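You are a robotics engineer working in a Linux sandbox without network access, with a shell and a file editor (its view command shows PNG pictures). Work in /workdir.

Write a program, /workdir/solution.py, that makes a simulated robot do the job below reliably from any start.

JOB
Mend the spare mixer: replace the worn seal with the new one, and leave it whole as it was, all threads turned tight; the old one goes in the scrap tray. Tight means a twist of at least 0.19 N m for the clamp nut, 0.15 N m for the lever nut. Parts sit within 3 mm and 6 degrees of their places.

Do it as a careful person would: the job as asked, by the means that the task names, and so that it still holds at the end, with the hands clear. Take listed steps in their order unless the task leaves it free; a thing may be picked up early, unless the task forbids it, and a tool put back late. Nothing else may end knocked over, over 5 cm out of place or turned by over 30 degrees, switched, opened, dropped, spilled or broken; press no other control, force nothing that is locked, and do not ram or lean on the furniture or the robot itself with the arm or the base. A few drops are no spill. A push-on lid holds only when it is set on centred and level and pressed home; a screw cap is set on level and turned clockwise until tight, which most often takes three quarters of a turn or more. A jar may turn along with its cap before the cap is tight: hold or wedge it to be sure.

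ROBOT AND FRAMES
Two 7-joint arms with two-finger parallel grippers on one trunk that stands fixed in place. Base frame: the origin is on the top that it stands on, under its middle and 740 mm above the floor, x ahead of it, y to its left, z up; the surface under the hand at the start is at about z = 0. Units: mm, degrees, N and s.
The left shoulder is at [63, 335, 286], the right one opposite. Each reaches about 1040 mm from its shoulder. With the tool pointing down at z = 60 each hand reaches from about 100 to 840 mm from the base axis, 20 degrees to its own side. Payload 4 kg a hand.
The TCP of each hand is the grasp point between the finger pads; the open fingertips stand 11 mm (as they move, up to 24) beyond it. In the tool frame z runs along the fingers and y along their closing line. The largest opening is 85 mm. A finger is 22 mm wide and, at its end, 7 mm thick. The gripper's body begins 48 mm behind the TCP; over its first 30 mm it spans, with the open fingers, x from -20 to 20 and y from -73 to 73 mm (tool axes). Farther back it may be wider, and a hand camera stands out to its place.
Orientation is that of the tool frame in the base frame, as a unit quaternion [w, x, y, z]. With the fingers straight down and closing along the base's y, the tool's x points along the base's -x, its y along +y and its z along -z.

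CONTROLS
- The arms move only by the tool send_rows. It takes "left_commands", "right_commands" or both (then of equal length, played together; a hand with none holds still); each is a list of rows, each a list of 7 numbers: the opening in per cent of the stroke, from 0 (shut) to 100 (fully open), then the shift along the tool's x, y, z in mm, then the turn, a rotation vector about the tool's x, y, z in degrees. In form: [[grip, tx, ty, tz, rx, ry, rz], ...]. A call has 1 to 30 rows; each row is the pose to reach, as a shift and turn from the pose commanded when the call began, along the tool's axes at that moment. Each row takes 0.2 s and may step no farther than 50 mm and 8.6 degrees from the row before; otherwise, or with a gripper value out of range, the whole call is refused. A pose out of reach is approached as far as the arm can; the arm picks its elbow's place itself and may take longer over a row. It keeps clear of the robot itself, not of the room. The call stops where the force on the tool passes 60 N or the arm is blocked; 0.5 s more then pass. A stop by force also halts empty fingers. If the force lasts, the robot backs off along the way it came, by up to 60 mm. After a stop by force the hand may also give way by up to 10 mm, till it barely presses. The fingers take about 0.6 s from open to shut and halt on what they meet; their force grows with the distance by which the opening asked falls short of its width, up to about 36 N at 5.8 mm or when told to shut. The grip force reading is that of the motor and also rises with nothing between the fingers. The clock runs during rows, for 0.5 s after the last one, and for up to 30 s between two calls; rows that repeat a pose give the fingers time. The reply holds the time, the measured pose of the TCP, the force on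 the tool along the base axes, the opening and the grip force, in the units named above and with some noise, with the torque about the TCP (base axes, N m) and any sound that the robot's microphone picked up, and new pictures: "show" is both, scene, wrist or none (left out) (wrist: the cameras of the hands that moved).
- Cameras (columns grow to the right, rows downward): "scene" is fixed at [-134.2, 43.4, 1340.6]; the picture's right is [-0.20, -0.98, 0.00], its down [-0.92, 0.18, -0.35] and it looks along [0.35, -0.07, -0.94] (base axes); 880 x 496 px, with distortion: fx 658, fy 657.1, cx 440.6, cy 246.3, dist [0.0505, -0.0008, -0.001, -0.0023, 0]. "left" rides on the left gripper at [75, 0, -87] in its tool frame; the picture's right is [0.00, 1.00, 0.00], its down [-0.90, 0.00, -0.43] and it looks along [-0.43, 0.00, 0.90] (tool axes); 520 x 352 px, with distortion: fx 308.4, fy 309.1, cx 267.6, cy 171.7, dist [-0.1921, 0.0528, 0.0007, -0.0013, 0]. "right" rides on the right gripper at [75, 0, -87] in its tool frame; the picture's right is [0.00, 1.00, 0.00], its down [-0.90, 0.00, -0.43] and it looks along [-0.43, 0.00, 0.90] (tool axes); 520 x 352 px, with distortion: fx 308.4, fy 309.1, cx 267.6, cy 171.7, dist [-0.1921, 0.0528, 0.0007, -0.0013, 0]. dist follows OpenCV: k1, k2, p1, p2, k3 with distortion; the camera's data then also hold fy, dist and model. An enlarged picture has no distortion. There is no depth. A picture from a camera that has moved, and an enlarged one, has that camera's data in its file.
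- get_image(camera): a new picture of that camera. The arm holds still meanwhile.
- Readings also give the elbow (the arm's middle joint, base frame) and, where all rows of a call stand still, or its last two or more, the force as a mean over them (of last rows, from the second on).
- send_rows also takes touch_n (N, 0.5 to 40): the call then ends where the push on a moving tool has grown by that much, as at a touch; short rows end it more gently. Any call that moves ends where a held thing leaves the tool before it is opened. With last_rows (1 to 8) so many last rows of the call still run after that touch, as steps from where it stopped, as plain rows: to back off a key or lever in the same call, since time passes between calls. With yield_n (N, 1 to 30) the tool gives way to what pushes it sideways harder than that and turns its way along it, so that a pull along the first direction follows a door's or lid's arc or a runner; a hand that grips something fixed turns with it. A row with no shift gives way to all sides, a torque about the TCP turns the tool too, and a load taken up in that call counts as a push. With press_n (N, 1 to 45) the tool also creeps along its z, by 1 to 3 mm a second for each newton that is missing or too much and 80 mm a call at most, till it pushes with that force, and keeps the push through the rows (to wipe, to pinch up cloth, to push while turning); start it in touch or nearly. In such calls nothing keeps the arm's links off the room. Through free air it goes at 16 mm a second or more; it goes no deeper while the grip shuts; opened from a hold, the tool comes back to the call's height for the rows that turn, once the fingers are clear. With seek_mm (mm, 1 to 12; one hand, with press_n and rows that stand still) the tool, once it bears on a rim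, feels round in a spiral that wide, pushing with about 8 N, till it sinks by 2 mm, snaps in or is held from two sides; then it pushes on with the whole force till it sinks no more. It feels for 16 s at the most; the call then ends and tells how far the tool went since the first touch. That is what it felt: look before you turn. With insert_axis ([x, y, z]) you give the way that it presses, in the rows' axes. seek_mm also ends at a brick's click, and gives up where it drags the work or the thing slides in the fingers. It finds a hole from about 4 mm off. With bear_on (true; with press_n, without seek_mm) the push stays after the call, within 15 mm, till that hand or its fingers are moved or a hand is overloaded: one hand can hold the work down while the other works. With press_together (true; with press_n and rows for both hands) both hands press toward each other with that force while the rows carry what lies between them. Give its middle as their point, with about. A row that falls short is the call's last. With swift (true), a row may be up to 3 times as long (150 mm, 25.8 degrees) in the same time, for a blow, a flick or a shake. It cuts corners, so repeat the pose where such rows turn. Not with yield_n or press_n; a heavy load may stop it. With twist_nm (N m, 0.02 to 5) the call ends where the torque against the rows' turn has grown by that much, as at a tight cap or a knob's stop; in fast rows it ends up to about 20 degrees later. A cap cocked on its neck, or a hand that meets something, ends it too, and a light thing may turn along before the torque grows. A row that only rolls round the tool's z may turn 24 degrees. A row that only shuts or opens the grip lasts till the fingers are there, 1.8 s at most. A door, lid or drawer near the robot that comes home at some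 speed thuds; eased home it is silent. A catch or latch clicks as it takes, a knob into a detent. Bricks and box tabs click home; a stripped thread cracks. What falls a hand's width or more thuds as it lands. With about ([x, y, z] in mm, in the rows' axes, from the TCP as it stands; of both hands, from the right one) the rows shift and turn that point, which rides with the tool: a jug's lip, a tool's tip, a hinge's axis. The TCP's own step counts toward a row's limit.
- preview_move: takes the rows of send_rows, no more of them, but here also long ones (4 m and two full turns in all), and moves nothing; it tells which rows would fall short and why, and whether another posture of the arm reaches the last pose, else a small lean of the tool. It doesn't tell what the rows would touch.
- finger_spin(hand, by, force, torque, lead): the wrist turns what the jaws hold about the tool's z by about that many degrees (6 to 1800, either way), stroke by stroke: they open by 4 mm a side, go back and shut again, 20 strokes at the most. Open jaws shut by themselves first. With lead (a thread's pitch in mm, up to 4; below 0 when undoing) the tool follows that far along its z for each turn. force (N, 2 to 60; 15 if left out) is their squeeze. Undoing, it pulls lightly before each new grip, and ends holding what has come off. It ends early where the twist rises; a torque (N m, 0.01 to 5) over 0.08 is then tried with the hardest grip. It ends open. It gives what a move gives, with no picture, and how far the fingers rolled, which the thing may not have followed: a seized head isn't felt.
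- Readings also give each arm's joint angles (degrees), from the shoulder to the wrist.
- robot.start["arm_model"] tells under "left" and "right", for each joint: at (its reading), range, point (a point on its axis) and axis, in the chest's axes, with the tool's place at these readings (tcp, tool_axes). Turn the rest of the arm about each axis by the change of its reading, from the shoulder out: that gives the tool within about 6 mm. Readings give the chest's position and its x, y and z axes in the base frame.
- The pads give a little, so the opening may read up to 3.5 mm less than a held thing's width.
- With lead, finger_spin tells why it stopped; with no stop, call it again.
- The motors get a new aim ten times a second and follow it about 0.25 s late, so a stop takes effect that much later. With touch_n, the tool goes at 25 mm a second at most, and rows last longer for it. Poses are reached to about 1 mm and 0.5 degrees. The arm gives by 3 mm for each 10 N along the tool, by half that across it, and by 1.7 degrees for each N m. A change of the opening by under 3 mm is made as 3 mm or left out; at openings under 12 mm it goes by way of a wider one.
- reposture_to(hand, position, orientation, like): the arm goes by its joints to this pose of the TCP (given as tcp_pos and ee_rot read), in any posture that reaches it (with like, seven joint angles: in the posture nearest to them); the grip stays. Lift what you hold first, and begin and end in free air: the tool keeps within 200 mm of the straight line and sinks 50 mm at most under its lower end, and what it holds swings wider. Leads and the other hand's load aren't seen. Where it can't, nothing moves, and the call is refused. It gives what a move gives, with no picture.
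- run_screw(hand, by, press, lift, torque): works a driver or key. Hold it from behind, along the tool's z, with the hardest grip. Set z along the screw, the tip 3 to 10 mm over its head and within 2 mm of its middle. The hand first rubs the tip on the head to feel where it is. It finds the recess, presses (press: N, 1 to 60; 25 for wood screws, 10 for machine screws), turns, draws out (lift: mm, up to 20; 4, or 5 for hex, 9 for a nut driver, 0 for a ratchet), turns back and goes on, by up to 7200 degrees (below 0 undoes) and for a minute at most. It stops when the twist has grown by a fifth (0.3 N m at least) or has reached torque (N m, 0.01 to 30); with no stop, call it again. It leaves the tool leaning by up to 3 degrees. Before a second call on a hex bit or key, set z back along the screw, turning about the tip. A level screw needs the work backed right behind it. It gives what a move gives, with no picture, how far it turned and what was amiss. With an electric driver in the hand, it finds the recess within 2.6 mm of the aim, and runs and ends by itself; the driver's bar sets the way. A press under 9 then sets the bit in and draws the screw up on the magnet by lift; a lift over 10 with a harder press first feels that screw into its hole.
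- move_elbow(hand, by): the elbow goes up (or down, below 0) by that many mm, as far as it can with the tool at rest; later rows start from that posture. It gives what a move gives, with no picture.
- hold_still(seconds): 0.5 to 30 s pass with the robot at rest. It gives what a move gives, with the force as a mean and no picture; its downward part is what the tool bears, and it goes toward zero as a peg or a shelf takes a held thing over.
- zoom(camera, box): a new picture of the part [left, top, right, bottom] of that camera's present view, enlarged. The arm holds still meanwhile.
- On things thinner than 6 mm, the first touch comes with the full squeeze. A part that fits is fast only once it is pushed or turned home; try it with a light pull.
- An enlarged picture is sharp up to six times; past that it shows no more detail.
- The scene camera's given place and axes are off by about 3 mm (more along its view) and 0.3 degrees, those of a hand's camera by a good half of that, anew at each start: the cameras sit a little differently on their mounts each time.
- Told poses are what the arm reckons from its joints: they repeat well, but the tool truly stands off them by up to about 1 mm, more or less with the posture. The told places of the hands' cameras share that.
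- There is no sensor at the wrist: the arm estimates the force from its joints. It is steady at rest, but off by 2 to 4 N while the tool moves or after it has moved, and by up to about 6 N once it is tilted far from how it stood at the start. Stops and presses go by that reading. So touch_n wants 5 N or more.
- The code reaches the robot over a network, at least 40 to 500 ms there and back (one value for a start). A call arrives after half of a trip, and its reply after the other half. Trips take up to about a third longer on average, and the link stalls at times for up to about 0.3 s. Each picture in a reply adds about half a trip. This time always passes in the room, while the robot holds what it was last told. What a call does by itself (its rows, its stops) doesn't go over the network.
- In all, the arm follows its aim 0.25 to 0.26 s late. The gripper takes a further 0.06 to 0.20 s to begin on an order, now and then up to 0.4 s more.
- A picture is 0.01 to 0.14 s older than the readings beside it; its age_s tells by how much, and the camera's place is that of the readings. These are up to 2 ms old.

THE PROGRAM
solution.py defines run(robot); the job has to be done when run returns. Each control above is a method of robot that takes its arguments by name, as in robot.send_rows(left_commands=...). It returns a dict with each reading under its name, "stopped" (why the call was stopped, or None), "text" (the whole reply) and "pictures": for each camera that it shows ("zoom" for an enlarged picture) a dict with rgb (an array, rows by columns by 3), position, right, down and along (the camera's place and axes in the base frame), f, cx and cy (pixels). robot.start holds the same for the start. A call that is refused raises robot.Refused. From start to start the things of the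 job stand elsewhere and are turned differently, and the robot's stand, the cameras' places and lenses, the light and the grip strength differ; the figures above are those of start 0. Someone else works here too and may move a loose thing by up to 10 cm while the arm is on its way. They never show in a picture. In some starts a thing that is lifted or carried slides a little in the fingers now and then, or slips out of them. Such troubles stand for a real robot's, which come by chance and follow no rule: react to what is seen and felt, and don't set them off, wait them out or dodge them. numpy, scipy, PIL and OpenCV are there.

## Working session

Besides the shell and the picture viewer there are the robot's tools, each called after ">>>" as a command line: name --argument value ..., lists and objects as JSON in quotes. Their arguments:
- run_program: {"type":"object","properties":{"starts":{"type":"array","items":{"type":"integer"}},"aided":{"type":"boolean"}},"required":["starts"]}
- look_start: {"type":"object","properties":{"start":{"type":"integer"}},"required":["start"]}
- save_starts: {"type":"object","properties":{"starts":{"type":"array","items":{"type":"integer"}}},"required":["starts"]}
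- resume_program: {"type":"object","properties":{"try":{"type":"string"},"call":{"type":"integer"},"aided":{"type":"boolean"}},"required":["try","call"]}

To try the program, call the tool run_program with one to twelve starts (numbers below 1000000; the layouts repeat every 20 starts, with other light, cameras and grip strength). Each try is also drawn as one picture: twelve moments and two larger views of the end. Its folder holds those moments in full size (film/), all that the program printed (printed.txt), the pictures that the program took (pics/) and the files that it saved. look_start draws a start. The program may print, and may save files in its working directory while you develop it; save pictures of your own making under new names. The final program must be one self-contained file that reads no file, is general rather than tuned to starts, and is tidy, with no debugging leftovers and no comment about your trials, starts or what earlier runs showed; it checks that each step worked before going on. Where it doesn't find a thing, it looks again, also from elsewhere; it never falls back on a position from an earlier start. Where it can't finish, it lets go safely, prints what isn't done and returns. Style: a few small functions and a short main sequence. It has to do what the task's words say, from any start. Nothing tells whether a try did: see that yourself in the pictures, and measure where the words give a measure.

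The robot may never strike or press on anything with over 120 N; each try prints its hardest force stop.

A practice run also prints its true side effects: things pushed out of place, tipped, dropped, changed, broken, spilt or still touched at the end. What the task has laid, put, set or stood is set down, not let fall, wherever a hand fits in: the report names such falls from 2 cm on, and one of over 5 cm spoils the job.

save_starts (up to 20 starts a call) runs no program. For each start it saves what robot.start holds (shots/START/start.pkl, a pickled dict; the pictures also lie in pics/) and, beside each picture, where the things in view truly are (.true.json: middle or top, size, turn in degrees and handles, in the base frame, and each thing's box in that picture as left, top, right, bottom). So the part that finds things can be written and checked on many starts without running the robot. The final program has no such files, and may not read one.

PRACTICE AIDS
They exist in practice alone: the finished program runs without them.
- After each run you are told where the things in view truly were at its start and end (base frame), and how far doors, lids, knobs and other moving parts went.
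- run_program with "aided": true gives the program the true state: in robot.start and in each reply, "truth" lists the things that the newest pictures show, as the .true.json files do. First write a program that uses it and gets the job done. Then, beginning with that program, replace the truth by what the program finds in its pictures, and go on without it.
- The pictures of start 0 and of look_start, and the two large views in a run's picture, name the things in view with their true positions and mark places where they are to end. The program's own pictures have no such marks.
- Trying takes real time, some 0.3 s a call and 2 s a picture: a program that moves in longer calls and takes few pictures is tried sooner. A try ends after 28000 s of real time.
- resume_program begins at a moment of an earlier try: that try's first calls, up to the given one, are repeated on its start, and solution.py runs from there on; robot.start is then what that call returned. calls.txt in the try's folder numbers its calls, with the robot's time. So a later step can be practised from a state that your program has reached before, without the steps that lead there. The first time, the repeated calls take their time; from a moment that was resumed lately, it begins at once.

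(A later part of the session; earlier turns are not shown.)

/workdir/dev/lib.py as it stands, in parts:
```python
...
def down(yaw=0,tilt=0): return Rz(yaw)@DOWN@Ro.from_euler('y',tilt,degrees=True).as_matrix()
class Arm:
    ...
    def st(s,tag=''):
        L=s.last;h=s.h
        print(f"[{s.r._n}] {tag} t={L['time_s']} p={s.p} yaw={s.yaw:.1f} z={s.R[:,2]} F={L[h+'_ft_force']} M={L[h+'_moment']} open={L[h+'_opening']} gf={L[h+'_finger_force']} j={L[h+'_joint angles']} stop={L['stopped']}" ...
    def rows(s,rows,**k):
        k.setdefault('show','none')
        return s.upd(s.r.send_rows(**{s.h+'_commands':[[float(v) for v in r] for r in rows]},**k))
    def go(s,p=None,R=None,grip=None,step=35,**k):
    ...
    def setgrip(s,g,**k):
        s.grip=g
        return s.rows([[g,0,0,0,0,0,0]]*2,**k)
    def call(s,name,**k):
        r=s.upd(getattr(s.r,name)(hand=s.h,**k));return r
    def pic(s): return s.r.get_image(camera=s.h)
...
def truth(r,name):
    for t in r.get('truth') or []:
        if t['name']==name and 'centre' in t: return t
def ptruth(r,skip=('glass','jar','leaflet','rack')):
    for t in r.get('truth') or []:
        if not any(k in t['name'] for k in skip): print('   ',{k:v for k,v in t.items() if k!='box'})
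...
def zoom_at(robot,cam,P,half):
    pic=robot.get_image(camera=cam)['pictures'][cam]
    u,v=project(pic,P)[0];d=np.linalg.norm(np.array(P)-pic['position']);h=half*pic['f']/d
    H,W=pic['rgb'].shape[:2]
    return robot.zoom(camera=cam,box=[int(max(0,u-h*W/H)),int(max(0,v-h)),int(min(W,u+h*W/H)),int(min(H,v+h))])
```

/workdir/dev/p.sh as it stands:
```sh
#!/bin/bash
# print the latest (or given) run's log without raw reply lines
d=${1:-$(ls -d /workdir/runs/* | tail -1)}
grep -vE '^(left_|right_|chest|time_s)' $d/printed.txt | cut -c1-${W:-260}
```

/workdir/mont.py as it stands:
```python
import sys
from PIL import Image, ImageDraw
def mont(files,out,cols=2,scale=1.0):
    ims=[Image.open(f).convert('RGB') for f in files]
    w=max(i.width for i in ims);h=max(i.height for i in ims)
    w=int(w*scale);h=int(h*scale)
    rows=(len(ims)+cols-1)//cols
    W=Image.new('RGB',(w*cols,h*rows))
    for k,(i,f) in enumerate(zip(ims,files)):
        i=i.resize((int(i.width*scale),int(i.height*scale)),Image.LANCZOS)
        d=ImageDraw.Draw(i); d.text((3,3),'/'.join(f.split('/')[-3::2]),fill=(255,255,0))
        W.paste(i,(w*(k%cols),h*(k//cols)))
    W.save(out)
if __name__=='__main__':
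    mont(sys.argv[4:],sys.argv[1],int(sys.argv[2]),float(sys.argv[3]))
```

View /workdir/runs/005_start0/film.png

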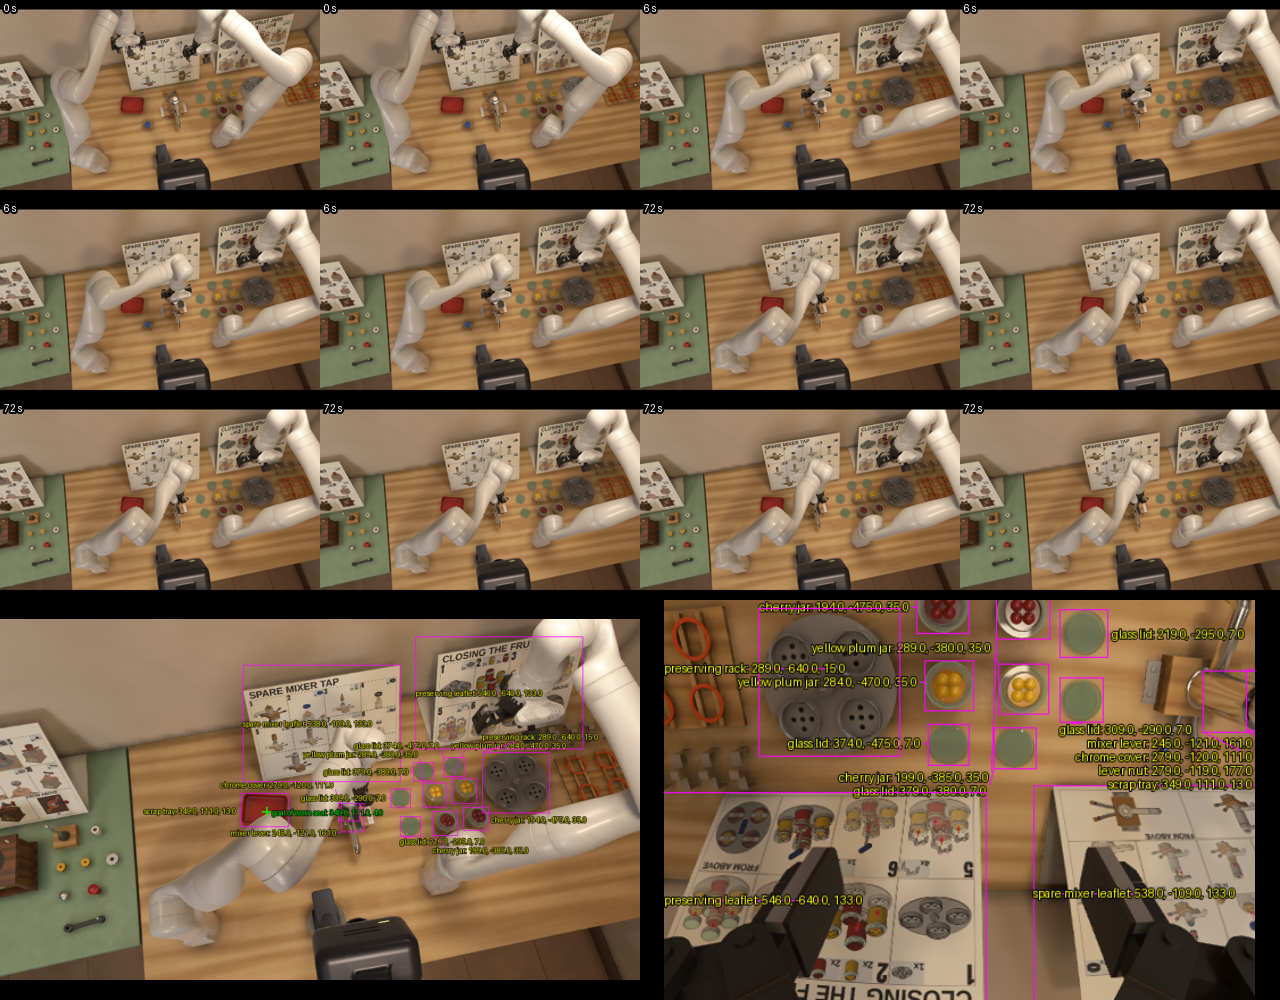

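```bash
cd /workdir; cat >> dev/lib.py <<'E'
def extra(r):
    print('  >>',[l for l in r['text'].split('\n') if not l.startswith(('left_','right_','chest','time_s'))], r['stopped'])
def side_view(A,target,az,dist=230,el=15,roll=0):
    """put A's camera at dist from target, at azimuth az and elevation el, camera above the fingers"""
    a=np.radians(az);e=np.radians(el)
    back=np.array([np.cos(a)*np.cos(e),np.sin(a)*np.cos(e),np.sin(e)])
    along=-back;right=np.cross(along,[0,0,1.]);right/=np.linalg.norm(right);dn=np.cross(along,right)
    C=np.c_[right,dn,along]
    T=np.c_[[0,1,0],[-.903,0,-.43],[-.43,0,.903]]
    R=Ro.from_matrix(C@T.T).as_matrix()
    return np.array(target)+back*dist-R@np.array([75,0,-88]),R
E
cat > solution.py <<'E'
import sys; sys.path.insert(0,'/workdir/dev')
from lib import *
def run(robot):
    L=Arm(robot,'left');R=Arm(robot,'right')
    c=np.array([279,-120,150.])
    p,Rm=side_view(R,c,-90,300,25)
    print(p,Rm)
    q=Ro.from_matrix(Rm).as_quat()
    R.call('reposture_to',position=list(p),orientation=[q[3],*q[:3]]);R.st()
    zoom_at(robot,'right',c,70)
    for i in range(4):
        r=L.call('finger_spin',by=-1800,lead=-1,torque=0.5);L.st();extra(r)
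        r=zoom_at(robot,'right',c,70);ptruth(r)
        if L.last['stopped'] or L.last['left_finger_force']>3:break
    L.grip=0
    L.go(L.p+[0,0,30]);L.st()
    r=zoom_at(robot,'right',c+[0,0,30],40);ptruth(r)
    r=L.pic();ptruth(r)
E
```

```text
(no output)
```

>>> resume_program --try "005_start0" --call 11 --aided true

```text
start 0: the program ran to its end; ended at 215 s after 13 calls; force stops 0; side effects: mixer knob is still touched; picture: runs/006_start0/film.png
truly, at the start (base frame, mm): new seal middle [215.0, 46.0, 22.0], turned -119.0 degrees; mixer lever middle [246.0, -120.0, 162.0], turned -90.0 degrees; chrome cover middle [279.0, -120.0, 111.0], turned -90.0 degrees; lever nut middle [279.0, -120.0, 174.0], turned -90.0 degrees; scrap tray top [349.0, 111.0, 4.0], turned -105.0 degrees; spare mixer leaflet middle [538.0, -109.0, 133.0], turned -91.0 degrees; glass lid middle [309.0, -290.0, 7.0], turned -90.0 degrees; yellow plum jar middle [289.0, -380.0, 35.0], turned -90.0 degrees; glass lid middle [379.0, -380.0, 7.0], turned -90.0 degrees; glass lid middle [219.0, -295.0, 7.0], turned -90.0 degrees; cherry jar middle [199.0, -385.0, 35.0], turned -90.0 degrees; yellow plum jar middle [284.0, -470.0, 35.0], turned -90.0 degrees; glass lid middle [374.0, -475.0, 7.0], turned -90.0 degrees; scrap tray middle [349.0, 111.0, 13.0], turned -105.0 degrees
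truly, at the end (base frame, mm): new seal middle [215.0, 46.0, 22.0], turned -119.0 degrees; mixer cartridge middle [279.0, -120.0, 135.0], turned -87.0 degrees; mixer lever middle [245.0, -121.0, 161.0], turned -87.0 degrees; chrome cover middle [279.0, -120.0, 111.0], turned -90.0 degrees; lever nut middle [276.0, -119.0, 216.0], turned 48.0 degrees; scrap tray top [349.0, 111.0, 4.0], turned -105.0 degrees; yellow plum jar middle [289.0, -380.0, 35.0], turned -90.0 degrees; glass lid middle [309.0, -290.0, 7.0], turned -90.0 degrees; glass lid middle [219.0, -295.0, 7.0], turned -90.0 degrees; cherry jar middle [199.0, -385.0, 35.0], turned -90.0 degrees; glass lid middle [379.0, -380.0, 7.0], turned -90.0 degrees; yellow plum jar middle [284.0, -470.0, 35.0], turned -90.0 degrees; cherry jar middle [194.0, -475.0, 35.0], turned -90.0 degrees; seal stand middle [215.0, 46.0, 9.0], turned 61.0 degrees; spare mixer leaflet middle [538.0, -109.0, 133.0], turned -91.0 degrees; scrap tray middle [349.0, 111.0, 13.0], turned -105.0 degrees
0, 'tilt': 0, 'foot_top_z': [76.0, 146.0]}
    {'name': 'lever nut', 'centre': [276.0, -119.0, 185.0], 'size': [25.0, 25.0, 15.0], 'yaw': 48.0, 'tilt': 2, 'foot_top_z': [177.0, 194.0]}
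    {'name': 'scrap tray', 'top': [349.0, 111.0, 4.0], 'size': [124.0, 89.0], 'yaw': -105.0}
    {'name': 'seal stand', 'centre': [215.0, 46.0, 9.0], 'size': [56.0, 56.0, 18.0], 'yaw': 61.0, 'tilt': 0, 'foot_top_z': [0.0, 18.0]}
[11]  t=214.6 p=[ 275.6 -119.2  235.9] yaw=-41.1 z=[ 0.01  0.01 -1.  ] F=[-1.9, -1.5, -0.9] M=[0.25, -0.16, -0.11] open=25.2 gf=36.1 j=[101.4, 41.5, 68.1, 82.9, -37.7, 80.8, -171.7] stop=None
    {'name': 'new seal', 'centre': [215.0, 46.0, 22.0], 'size': [35.0, 35.0, 7.0], 'yaw': -119.0, 'tilt': 0, 'foot_top_z': [18.0, 25.0]}
    {'name': 'mixer cartridge', 'centre': [279.0, -120.0, 135.0], 'size': [35.0, 35.0, 83.0], 'yaw': -87.0, 'tilt': 0, 'foot_top_z': [93.0, 176.0]}
    {'name': 'mixer lever', 'centre': [245.0, -121.0, 161.0], 'size': [42.0, 109.0, 30.0], 'yaw': -87.0, 'tilt': 3, 'foot_top_z': [143.0, 179.0]}
    {'name': 'chrome cover', 'centre': [279.0, -120.0, 111.0], 'size': [55.0, 55.0, 70.0], 'yaw': -90.0, 'tilt': 0, 'foot_top_z': [76.0, 146.0]}
    {'name': 'lever nut', 'centre': [276.0, -119.0, 216.0], 'size': [25.0, 25.0, 15.0], 'yaw': 48.0, 'tilt': 2, 'foot_top_z': [208.0, 224.0]}
    {'name': 'scrap tray', 'top': [349.0, 111.0, 4.0], 'size': [124.0, 89.0], 'yaw': -105.0}
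    {'name': 'seal stand', 'centre': [215.0, 46.0, 9.0], 'size': [56.0, 56.0, 18.0], 'yaw': 61.0, 'tilt': 0, 'foot_top_z': [0.0, 18.0]}
    {'name': 'new seal', 'centre': [215.0, 46.0, 22.0], 'size': [35.0, 35.0, 7.0], 'yaw': -119.0, 'tilt': 0, 'foot_top_z': [18.0, 25.0]}
    {'name': 'mixer cartridge', 'centre': [279.0, -120.0, 135.0], 'size': [35.0, 35.0, 83.0], 'yaw': -87.0, 'tilt': 0, 'foot_top_z': [93.0, 176.0]}
    {'name': 'mixer lever', 'centre': [245.0, -121.0, 161.0], 'size': [42.0, 109.0, 30.0], 'yaw': -87.0, 'tilt': 3, 'foot_top_z': [143.0, 179.0]}
    {'name': 'chrome cover', 'centre': [279.0, -120.0, 111.0], 'size': [55.0, 55.0, 70.0], 'yaw': -90.0, 'tilt': 0, 'foot_top_z': [76.0, 146.0]}
    {'name': 'lever nut', 'centre': [276.0, -119.0, 216.0], 'size': [25.0, 25.0, 15.0], 'yaw': 48.0, 'tilt': 2, 'foot_top_z': [208.0, 224.0]}
    {'name': 'scrap tray', 'top': [349.0, 111.0, 4.0], 'size': [124.0, 89.0], 'yaw': -105.0}
    {'name': 'seal stand', 'centre': [215.0, 46.0, 9.0], 'size': [56.0, 56.0, 18.0], 'yaw': 61.0, 'tilt': 0, 'foot_top_z': [0.0, 18.0]}
```

```bash
cd /workdir; dev/p.sh | grep -vE "'name': '(new seal|scrap|seal stand|chrome|mixer lever)"; cat runs/006_start0/calls.txt | tail -14;  python3 mont.py pics/a.png 3 1 $(ls runs/006_start0/pics/*.png | grep -v 000_ | grep -E 'zoom|left')
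```

```text
[ 279.   -303.29  202.5 ] [[ 0.    1.    0.  ]
 [-0.01  0.    1.  ]
 [ 1.    0.    0.01]]
[2]  t=75.7 p=[ 279.4 -303.5  202.6] yaw=99.5 z=[-0.    1.    0.01] F=[2.4, 5.1, 0.8] M=[-0.11, 0.17, 0.24] open=85.2 gf=0.1 j=[-89.8, 78.5, -55.6, 120.6, -11.0, 66.6, 129.2] stop=None
[5]  t=145.9 p=[ 277.7 -119.1  197.8] yaw=-40.1 z=[ 0.02  0.   -1.  ] F=[0.6, 0.2, -0.7] M=[-0.19, 0.13, -0.1] open=38.4 gf=0.0 j=[98.0, 39.9, 58.1, 87.1, -33.9, 71.5, -175.3] stop=None
  >> ['fingers rolled: -730.0', 'strokes: 5'] None
    {'name': 'mixer cartridge', 'centre': [279.0, -120.0, 135.0], 'size': [35.0, 35.0, 83.0], 'yaw': -87.0, 'tilt': 0, 'foot_top_z': [93.0, 176.0]}
    {'name': 'lever nut', 'centre': [279.0, -120.0, 179.0], 'size': [25.0, 25.0, 15.0], 'yaw': 49.0, 'tilt': 0, 'foot_top_z': [171.0, 186.0]}
[8]  t=213.6 p=[ 275.6 -119.3  205.5] yaw=-41.1 z=[ 0.01  0.01 -1.  ] F=[-0.1, -0.6, -0.9] M=[0.16, 0.14, -0.22] open=25.2 gf=35.8 j=[99.7, 41.5, 62.8, 86.0, -36.7, 75.1, -172.4] stop=it has come off its thread and is still held
  >> ['fingers rolled: -720.0', 'strokes: 5', 'stopped: it has come off its thread and is still held'] it has come off its thread and is still held
    {'name': 'mixer cartridge', 'centre': [279.0, -120.0, 135.0], 'size': [35.0, 35.0, 83.0], 'yaw': -87.0, 'tilt': 0, 'foot_top_z': [93.0, 176.0]}
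    {'name': 'lever nut', 'centre': [276.0, -119.0, 185.0], 'size': [25.0, 25.0, 15.0], 'yaw': 48.0, 'tilt': 2, 'foot_top_z': [177.0, 194.0]}
[11]  t=214.6 p=[ 275.6 -119.2  235.9] yaw=-41.1 z=[ 0.01  0.01 -1.  ] F=[-1.9, -1.5, -0.9] M=[0.25, -0.16, -0.11] open=25.2 gf=36.1 j=[101.4, 41.5, 68.1, 82.9, -37.7, 80.8, -171.7] stop=None
    {'name': 'mixer cartridge', 'centre': [279.0, -120.0, 135.0], 'size': [35.0, 35.0, 83.0], 'yaw': -87.0, 'tilt': 0, 'foot_top_z': [93.0, 176.0]}
    {'name': 'lever nut', 'centre': [276.0, -119.0, 216.0], 'size': [25.0, 25.0, 15.0], 'yaw': 48.0, 'tilt': 2, 'foot_top_z': [208.0, 224.0]}
    {'name': 'mixer cartridge', 'centre': [279.0, -120.0, 135.0], 'size': [35.0, 35.0, 83.0], 'yaw': -87.0, 'tilt': 0, 'foot_top_z': [93.0, 176.0]}
    {'name': 'lever nut', 'centre': [276.0, -119.0, 216.0], 'size': [25.0, 25.0, 15.0], 'yaw': 48.0, 'tilt': 2, 'foot_top_z': [208.0, 224.0]}
11 72.2 s finger_spin
12 75.7 s reposture_to
13 75.8 s get_image
14 76.0 s zoom
15 145.9 s finger_spin
16 146.0 s get_image
17 146.1 s zoom
18 213.6 s finger_spin
19 213.7 s get_image
20 213.8 s zoom
21 214.6 s send_rows
22 214.7 s get_image
23 214.8 s zoom
24 214.9 s get_image
```

View /workdir/pics/a.png

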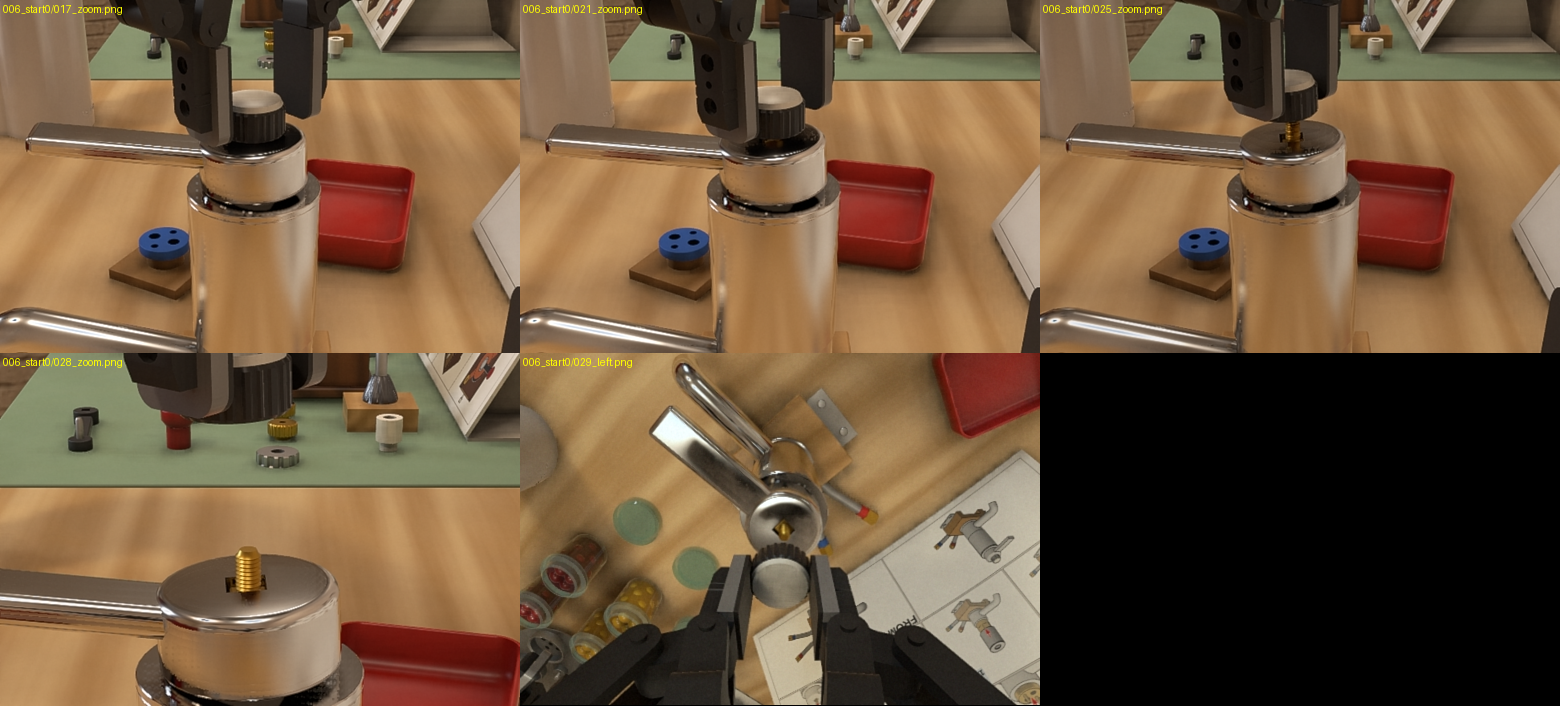

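```bash
cd /workdir; cat >> dev/lib.py <<'E'
import builtins,os
_log=open('log.txt','a') if 'runs' in os.getcwd() else None
def print(*a):
    builtins.print(*a,file=_log,flush=True)
def tip(w):
    s=-0.089+w/114.3
    return 10.6+57.15*(np.sqrt(1-s*s)-0.756)
def fine(A,p,R=None,tol=0.25,n=4,**k):
    A.go(p,R,**k)
    for i in range(n):
        if np.linalg.norm(A.p-p)<tol or A.last['stopped']:break
        A.go(p,R)
    return i
def pt(r,*names):
    for n in names:
        t=truth(r,n)
        if t: print('   ',n,t['centre'],t['size'],'yaw',t['yaw'],'tilt',t['tilt'],t['foot_top_z'])
def setdown(A,xy,z,yaw=0,open_to=100,zsafe=260):
    A.go([*A.p[:2],max(zsafe,A.p[2])])
    A.go([*xy,A.p[2]],down(yaw));A.go([*xy,z+12],down(yaw))
    A.go([*xy,z-6],touch_n=6);A.st('touch')
    A.setgrip(open_to);A.go([*xy,zsafe]);A.setgrip(100)
E
sed -i 's#printed.txt#log.txt#' dev/p.sh
cat > solution.py <<'E'
import sys; sys.path.insert(0,'/workdir/dev')
from lib import *
def run(robot):
    L=Arm(robot,'left');R=Arm(robot,'right')
    L.grip=0
    c=np.array([279,-120,150.])
    L.go([279,-120,260]);
    L.go([279,-120,260],down(170));L.go([279,-120,260],down(90));L.go([279,-120,260],down(0));L.st()
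    setdown(L,[200,150],27,open_to=50)
    # lever
    L.go([279,-120,260]);print(fine(L,np.array([279,-120,215])));L.st()
    zoom_at(robot,'left',[279,-120,170],30)
    print(fine(L,np.array([279,-120,150+tip(42)])));L.st()
    L.setgrip(0);L.st('lever')
    zoom_at(robot,'right',c,50);L.pic()
    L.go(L.p+[0,0,40],step=5);L.st()
    r=zoom_at(robot,'right',c+[0,0,20],50);pt(r,'mixer lever','mixer cartridge')
    setdown(L,[270,230],tip(42)+3,open_to=75)
    r=L.pic();pt(r,'mixer lever','lever nut')
    L.go([279,-120,260]);print(fine(L,np.array([279,-120,215])));L.st()
    zoom_at(robot,'left',[279,-120,150],35)
    print(fine(L,np.array([279,-120,120+tip(55)])));L.st()
    L.setgrip(0);L.st('cover')
    zoom_at(robot,'right',c,70);L.pic()
    L.go(L.p+[0,0,110],step=5);L.st()
    r=zoom_at(robot,'right',c+[0,0,-20],60);ptruth(r)
    setdown(L,[380,260],tip(55)+44)
    L.go([279,-120,260]);print(fine(L,np.array([279,-120,215])));L.st()
    r=zoom_at(robot,'left',[279,-120,140],40);ptruth(r)
E
```

```text
(no output)
```

>>> resume_program --try "006_start0" --call 21 --aided true

```text
start 0: the program ran to its end; ended at 306 s after 74 calls; force stops 0; side effects: none; picture: runs/007_start0/film.png
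truly, at the start (base frame, mm): new seal middle [215.0, 46.0, 22.0], turned -119.0 degrees; mixer lever middle [246.0, -120.0, 162.0], turned -90.0 degrees; chrome cover middle [279.0, -120.0, 111.0], turned -90.0 degrees; lever nut middle [279.0, -120.0, 174.0], turned -90.0 degrees; scrap tray top [349.0, 111.0, 4.0], turned -105.0 degrees; spare mixer leaflet middle [538.0, -109.0, 133.0], turned -91.0 degrees; glass lid middle [309.0, -290.0, 7.0], turned -90.0 degrees; yellow plum jar middle [289.0, -380.0, 35.0], turned -90.0 degrees; glass lid middle [379.0, -380.0, 7.0], turned -90.0 degrees; glass lid middle [219.0, -295.0, 7.0], turned -90.0 degrees; cherry jar middle [199.0, -385.0, 35.0], turned -90.0 degrees; yellow plum jar middle [284.0, -470.0, 35.0], turned -90.0 degrees; glass lid middle [374.0, -475.0, 7.0], turned -90.0 degrees; scrap tray middle [349.0, 111.0, 13.0], turned -105.0 degrees
truly, at the end (base frame, mm): new seal middle [215.0, 46.0, 22.0], turned -119.0 degrees; mixer cartridge middle [279.0, -120.0, 135.0], turned -87.0 degrees; thrust ring middle [279.0, -120.0, 133.0], turned -86.0 degrees; mixer lever middle [237.0, 228.0, 15.0], turned -88.0 degrees; clamp nut middle [279.0, -120.0, 110.0], turned -90.0 degrees; chrome cover middle [381.0, 260.0, 35.0], turned -90.0 degrees; lever nut middle [197.0, 154.0, 8.0], turned 89.0 degrees; scrap tray top [349.0, 111.0, 4.0], turned -105.0 degrees; yellow plum jar middle [289.0, -380.0, 35.0], turned -90.0 degrees; glass lid middle [309.0, -290.0, 7.0], turned -90.0 degrees; glass lid middle [219.0, -295.0, 7.0], turned -90.0 degrees; cherry jar middle [199.0, -385.0, 35.0], turned -90.0 degrees; glass lid middle [379.0, -380.0, 7.0], turned -90.0 degrees; yellow plum jar middle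 [284.0, -470.0, 35.0], turned -90.0 degrees; cherry jar middle [194.0, -475.0, 35.0], turned -90.0 degrees; glass lid middle [374.0, -475.0, 7.0], turned -90.0 degrees
```

```bash
cd /workdir; dev/p.sh | grep -vE "'name': '(new seal|scrap|seal stand)"; d=$(ls -d runs/* | tail -1); tail -1 $d/calls.txt;  python3 mont.py pics/a.png 3 1 $(ls $d/pics/*.png | grep -v 000_ | grep -E 'zoom|left')
```

```text
[5]  t=225.7 p=[ 278.8 -120.   259.3] yaw=-0.1 z=[ 0.  0. -1.] F=[-0.4, -0.7, -2.0] M=[0.14, -0.11, -0.05] open=25.2 gf=35.8 j=[58.5, 28.6, -8.9, 77.8, 4.5, 73.9, 112.5] stop=None
[9] touch t=235.6 p=[197.6 152.8  27.7] yaw=-0.7 z=[-0.01  0.02 -1.  ] F=[-0.6, 1.3, -0.4] M=[-0.26, -0.17, -0.19] open=25.2 gf=35.7 j=[9.1, 52.5, -66.3, 144.9, 81.4, 47.4, 38.7] stop=stopped in row 1 (left hand): the force on the tool changed by as much as wa
3
[18]  t=246.8 p=[ 278.6 -119.8  216. ] yaw=-0.7 z=[-0.01  0.02 -1.  ] F=[-0.2, -2.2, -0.1] M=[0.48, 0.01, -0.06] open=85.2 gf=0.2 j=[29.1, 51.9, -75.0, 80.2, 49.1, 85.6, 78.6] stop=None
3
[25]  t=251.1 p=[ 278.9 -120.   172. ] yaw=-0.7 z=[-0.01  0.02 -1.  ] F=[-0.6, -0.7, -0.1] M=[-0.03, 0.05, -0.01] open=85.2 gf=0.0 j=[29.2, 54.6, -72.4, 84.2, 51.5, 80.4, 76.7] stop=None
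[26] lever t=253.0 p=[ 278.9 -120.   172.6] yaw=-0.7 z=[-0.01  0.02 -1.  ] F=[0.1, -0.7, -0.3] M=[0.09, 0.17, 0.02] open=43.2 gf=35.7 j=[29.3, 54.5, -72.4, 84.1, 51.5, 80.4, 76.8] stop=None
[30]  t=255.8 p=[ 279.6 -119.5  212.1] yaw=-0.7 z=[-0.01  0.02 -1.  ] F=[0.6, -0.7, -1.2] M=[0.05, 0.27, -0.14] open=43.2 gf=36.1 j=[29.1, 52.2, -74.9, 80.4, 49.5, 85.4, 78.5] stop=None
    mixer lever [246.0, -121.0, 200.0] [42.0, 109.0, 30.0] yaw -87.0 tilt 3 [182.0, 219.0]
    mixer cartridge [279.0, -120.0, 135.0] [35.0, 35.0, 83.0] yaw -87.0 tilt 0 [93.0, 176.0]
[36] touch t=263.3 p=[270.4 229.2  24.7] yaw=0.5 z=[-0.  0. -1.] F=[-1.9, -0.8, 2.5] M=[0.07, -0.24, -0.03] open=42.8 gf=34.4 j=[-20.8, 62.7, -76.4, 144.2, 83.3, 60.5, 61.4] stop=stopped in row 1 (left hand): the force on the tool changed by as much as was ask
    mixer lever [237.0, 228.0, 15.0] [42.0, 109.0, 30.0] yaw -88.0 tilt 0 [0.0, 30.0]
    lever nut [197.0, 154.0, 8.0] [25.0, 25.0, 15.0] yaw 89.0 tilt 0 [0.0, 15.0]
3
[46]  t=275.2 p=[ 279.6 -119.7  214.3] yaw=0.5 z=[-0.  0. -1.] F=[-1.3, 0.1, 0.7] M=[-0.02, -0.07, -0.03] open=85.2 gf=0.0 j=[28.7, 50.0, -72.6, 81.5, 47.4, 82.4, 78.7] stop=None
3
[53]  t=279.9 p=[ 279.5 -120.8  139.9] yaw=0.5 z=[-0.  0. -1.] F=[-0.2, 1.2, 0.2] M=[-0.08, 0.04, -0.17] open=85.2 gf=0.1 j=[29.5, 54.6, -67.9, 87.9, 51.9, 73.5, 75.1] stop=None
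[54] cover t=281.8 p=[ 279.5 -120.8  140. ] yaw=0.5 z=[-0.  0. -1.] F=[0.8, 1.9, -0.2] M=[-0.18, 0.23, -0.08] open=54.4 gf=36.1 j=[29.7, 54.6, -67.8, 87.7, 51.8, 73.7, 75.2] stop=None
[58]  t=287.1 p=[ 279.2 -119.9  249.9] yaw=0.5 z=[-0.  0. -1.] F=[-0.9, 0.1, -1.1] M=[-0.06, 0.17, 0.06] open=54.4 gf=35.4 j=[29.2, 47.9, -73.8, 77.4, 45.3, 87.0, 80.7] stop=None
    {'name': 'mixer cartridge', 'centre': [279.0, -120.0, 135.0], 'size': [35.0, 35.0, 83.0], 'yaw': -87.0, 'tilt': 0, 'foot_top_z': [93.0, 176.0]}
    {'name': 'mixer lever', 'centre': [237.0, 228.0, 15.0], 'size': [42.0, 109.0, 30.0], 'yaw': -88.0, 'tilt': 0, 'foot_top_z': [0.0, 30.0]}
    {'name': 'clamp nut', 'centre': [279.0, -120.0, 110.0], 'size': [44.0, 50.0, 64.0], 'yaw': -90.0, 'tilt': 0, 'foot_top_z': [78.0, 142.0]}
    {'name': 'chrome cover', 'centre': [279.0, -120.0, 221.0], 'size': [55.0, 55.0, 70.0], 'yaw': -90.0, 'tilt': 0, 'foot_top_z': [186.0, 255.0]}
    {'name': 'lever nut', 'centre': [197.0, 154.0, 8.0], 'size': [25.0, 25.0, 15.0], 'yaw': 89.0, 'tilt': 0, 'foot_top_z': [0.0, 15.0]}
[64] touch t=294.7 p=[380.6 259.3  64. ] yaw=-0.1 z=[-0. -0. -1.] F=[-1.1, -0.3, 3.0] M=[0.16, 0.19, -0.2] open=54.4 gf=35.5 j=[-35.1, 61.5, -80.6, 125.7, 70.7, 66.7, 95.8] stop=stopped in row 1 (left hand): the force on the tool changed by as much as was aske
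3
[73]  t=306.1 p=[ 279.8 -120.5  215.4] yaw=-0.0 z=[ 0.  0. -1.] F=[-0.4, -0.9, 0.3] M=[0.06, -0.22, 0.15] open=85.2 gf=0.2 j=[29.2, 49.0, -70.9, 81.4, 46.1, 81.6, 80.0] stop=None
    {'name': 'mixer cartridge', 'centre': [279.0, -120.0, 135.0], 'size': [35.0, 35.0, 83.0], 'yaw': -87.0, 'tilt': 0, 'foot_top_z': [93.0, 176.0]}
    {'name': 'thrust ring', 'centre': [279.0, -120.0, 133.0], 'size': [35.0, 35.0, 8.0], 'yaw': -86.0, 'tilt': 0, 'foot_top_z': [129.0, 137.0]}
    {'name': 'mixer lever', 'centre': [237.0, 228.0, 15.0], 'size': [42.0, 109.0, 30.0], 'yaw': -88.0, 'tilt': 0, 'foot_top_z': [0.0, 30.0]}
    {'name': 'clamp nut', 'centre': [279.0, -120.0, 110.0], 'size': [44.0, 50.0, 64.0], 'yaw': -90.0, 'tilt': 0, 'foot_top_z': [78.0, 142.0]}
    {'name': 'chrome cover', 'centre': [381.0, 260.0, 35.0], 'size': [55.0, 55.0, 70.0], 'yaw': -90.0, 'tilt': 0, 'foot_top_z': [0.0, 70.0]}
    {'name': 'lever nut', 'centre': [197.0, 154.0, 8.0], 'size': [25.0, 25.0, 15.0], 'yaw': 89.0, 'tilt': 0, 'foot_top_z': [0.0, 15.0]}
95 306.3 s zoom
```

View /workdir/pics/a.png

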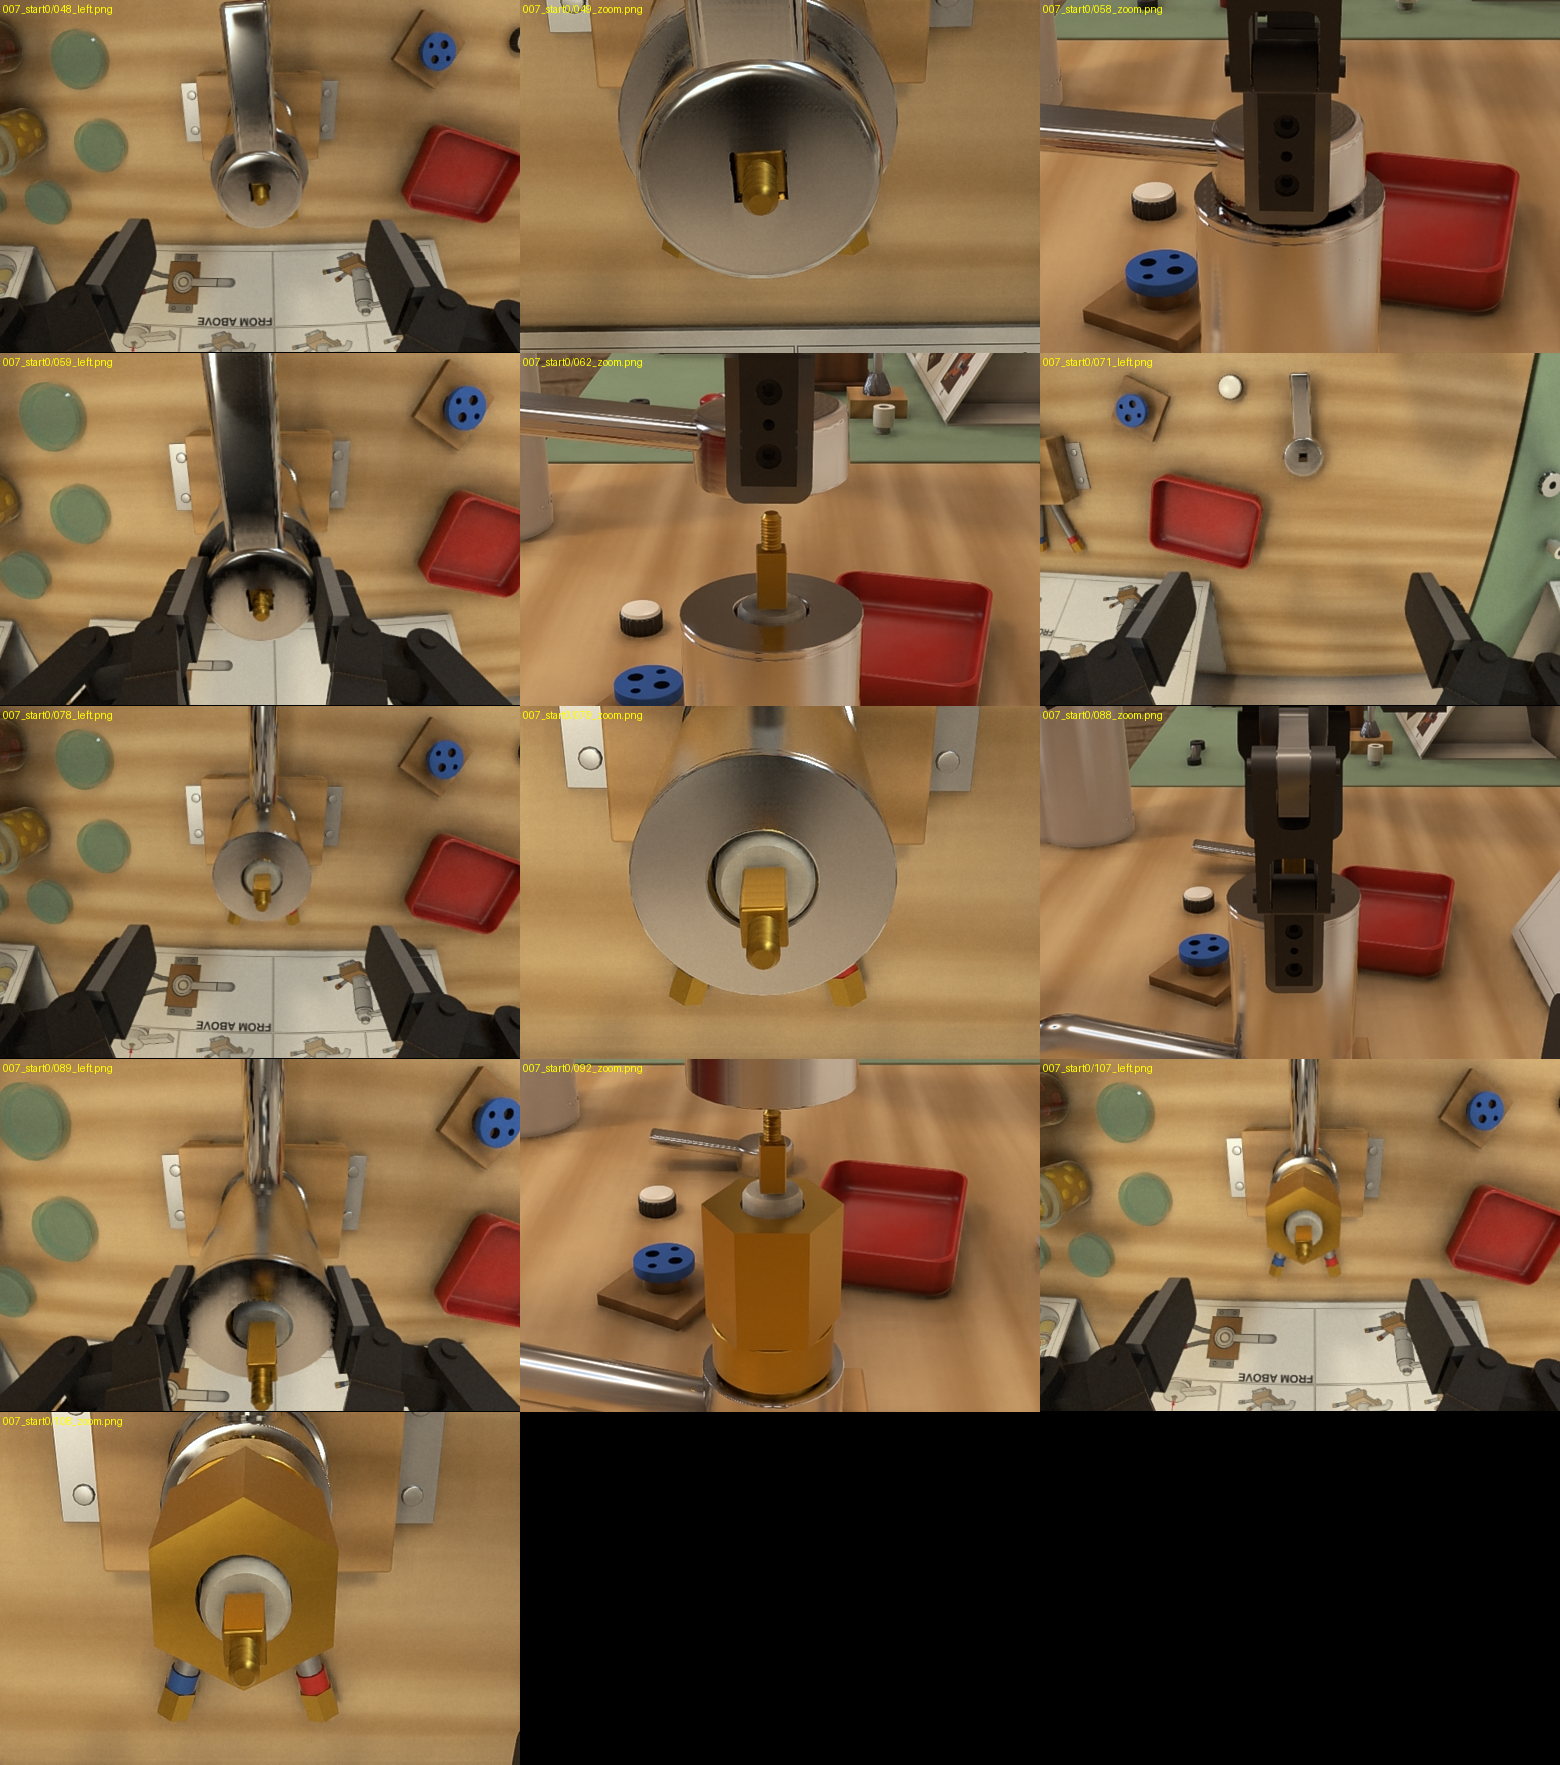

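```bash
cd /workdir; cat > solution.py <<'E'
import sys; sys.path.insert(0,'/workdir/dev')
from lib import *
def run(robot):
    L=Arm(robot,'left');R=Arm(robot,'right')
    L.grip=100
    c=np.array([279,-120,130.])
    for i in range(3): L.rows([[100,0,0,0,0,0,0]]*2);L.st('still')
    for d in (.3,.3,.3,.3,-.3,-.3,-.3,-.3,-.3,-.3,.3,.3): L.rows([[100,0,d,0,0,0,0]]);print(d,L.p)
    for d in (.3,.3,.3,.3,-.3,-.3,-.3,-.3,-.3,-.3,.3,.3): L.rows([[100,d,0,0,0,0,0]]);print(d,L.p)
    for d in (20,20,20,-20,-20,-20): L.rows([[100,0,0,-d,0,0,0]]);print(d,L.p);L.rows([[100,0,0,0,0,0,0]]*3);print('  ',L.p)
    fine(L,np.array([279,-120,120+tip(44)]),down(0));L.st()
    for k in range(9):
        L.setgrip(0);L.st('grip')
        n=10
        L.rows([[0,0,0,-1.0*i/n,0,0,-24*i] for i in range(1,n+1)]);L.st('turned')
        L.rows([[0,0,0,-i,0,0,0] for i in (1,2,3)]+[[0,0,0,-3,0,0,0]]*2);L.st('pull')
        r=zoom_at(robot,'right',c,60);pt(r,'clamp nut')
        if L.last['left_ft_force'][2]>-5.5: break
        L.rows([[0,0,0,3,0,0,0]])
        L.setgrip(75)
        L.rows([[75,0,0,0,0,0,24*i] for i in range(1,n+1)]);L.st('back')
E
```

```text
(no output)
```

>>> resume_program --try "007_start0" --call 95 --aided true

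```text
start 0: the program ran to its end; ended at 405 s after 81 calls; force stops 0; side effects: mixer nut is still touched; picture: runs/008_start0/film.png
truly, at the start (base frame, mm): new seal middle [215.0, 46.0, 22.0], turned -119.0 degrees; mixer lever middle [246.0, -120.0, 162.0], turned -90.0 degrees; chrome cover middle [279.0, -120.0, 111.0], turned -90.0 degrees; lever nut middle [279.0, -120.0, 174.0], turned -90.0 degrees; scrap tray top [349.0, 111.0, 4.0], turned -105.0 degrees; spare mixer leaflet middle [538.0, -109.0, 133.0], turned -91.0 degrees; glass lid middle [309.0, -290.0, 7.0], turned -90.0 degrees; yellow plum jar middle [289.0, -380.0, 35.0], turned -90.0 degrees; glass lid middle [379.0, -380.0, 7.0], turned -90.0 degrees; glass lid middle [219.0, -295.0, 7.0], turned -90.0 degrees; cherry jar middle [199.0, -385.0, 35.0], turned -90.0 degrees; yellow plum jar middle [284.0, -470.0, 35.0], turned -90.0 degrees; glass lid middle [374.0, -475.0, 7.0], turned -90.0 degrees; scrap tray middle [349.0, 111.0, 13.0], turned -105.0 degrees
truly, at the end (base frame, mm): new seal middle [215.0, 46.0, 22.0], turned -119.0 degrees; mixer cartridge middle [279.0, -120.0, 135.0], turned -87.0 degrees; mixer lever middle [237.0, 228.0, 15.0], turned -88.0 degrees; clamp nut middle [280.0, -120.0, 117.0], turned 30.0 degrees; chrome cover middle [381.0, 260.0, 35.0], turned -90.0 degrees; lever nut middle [197.0, 154.0, 8.0], turned 89.0 degrees; scrap tray top [349.0, 111.0, 4.0], turned -105.0 degrees; yellow plum jar middle [289.0, -380.0, 35.0], turned -90.0 degrees; glass lid middle [309.0, -290.0, 7.0], turned -90.0 degrees; glass lid middle [219.0, -295.0, 7.0], turned -90.0 degrees; cherry jar middle [199.0, -385.0, 35.0], turned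 -90.0 degrees; seal stand middle [215.0, 46.0, 9.0], turned 61.0 degrees; glass lid middle [379.0, -380.0, 7.0], turned -90.0 degrees; yellow plum jar middle [284.0, -470.0, 35.0], turned -90.0 degrees; cherry jar middle [194.0, -475.0, 35.0], turned -90.0 degrees; spare mixer leaflet middle [538.0, -109.0, 133.0], turned -91.0 degrees
```

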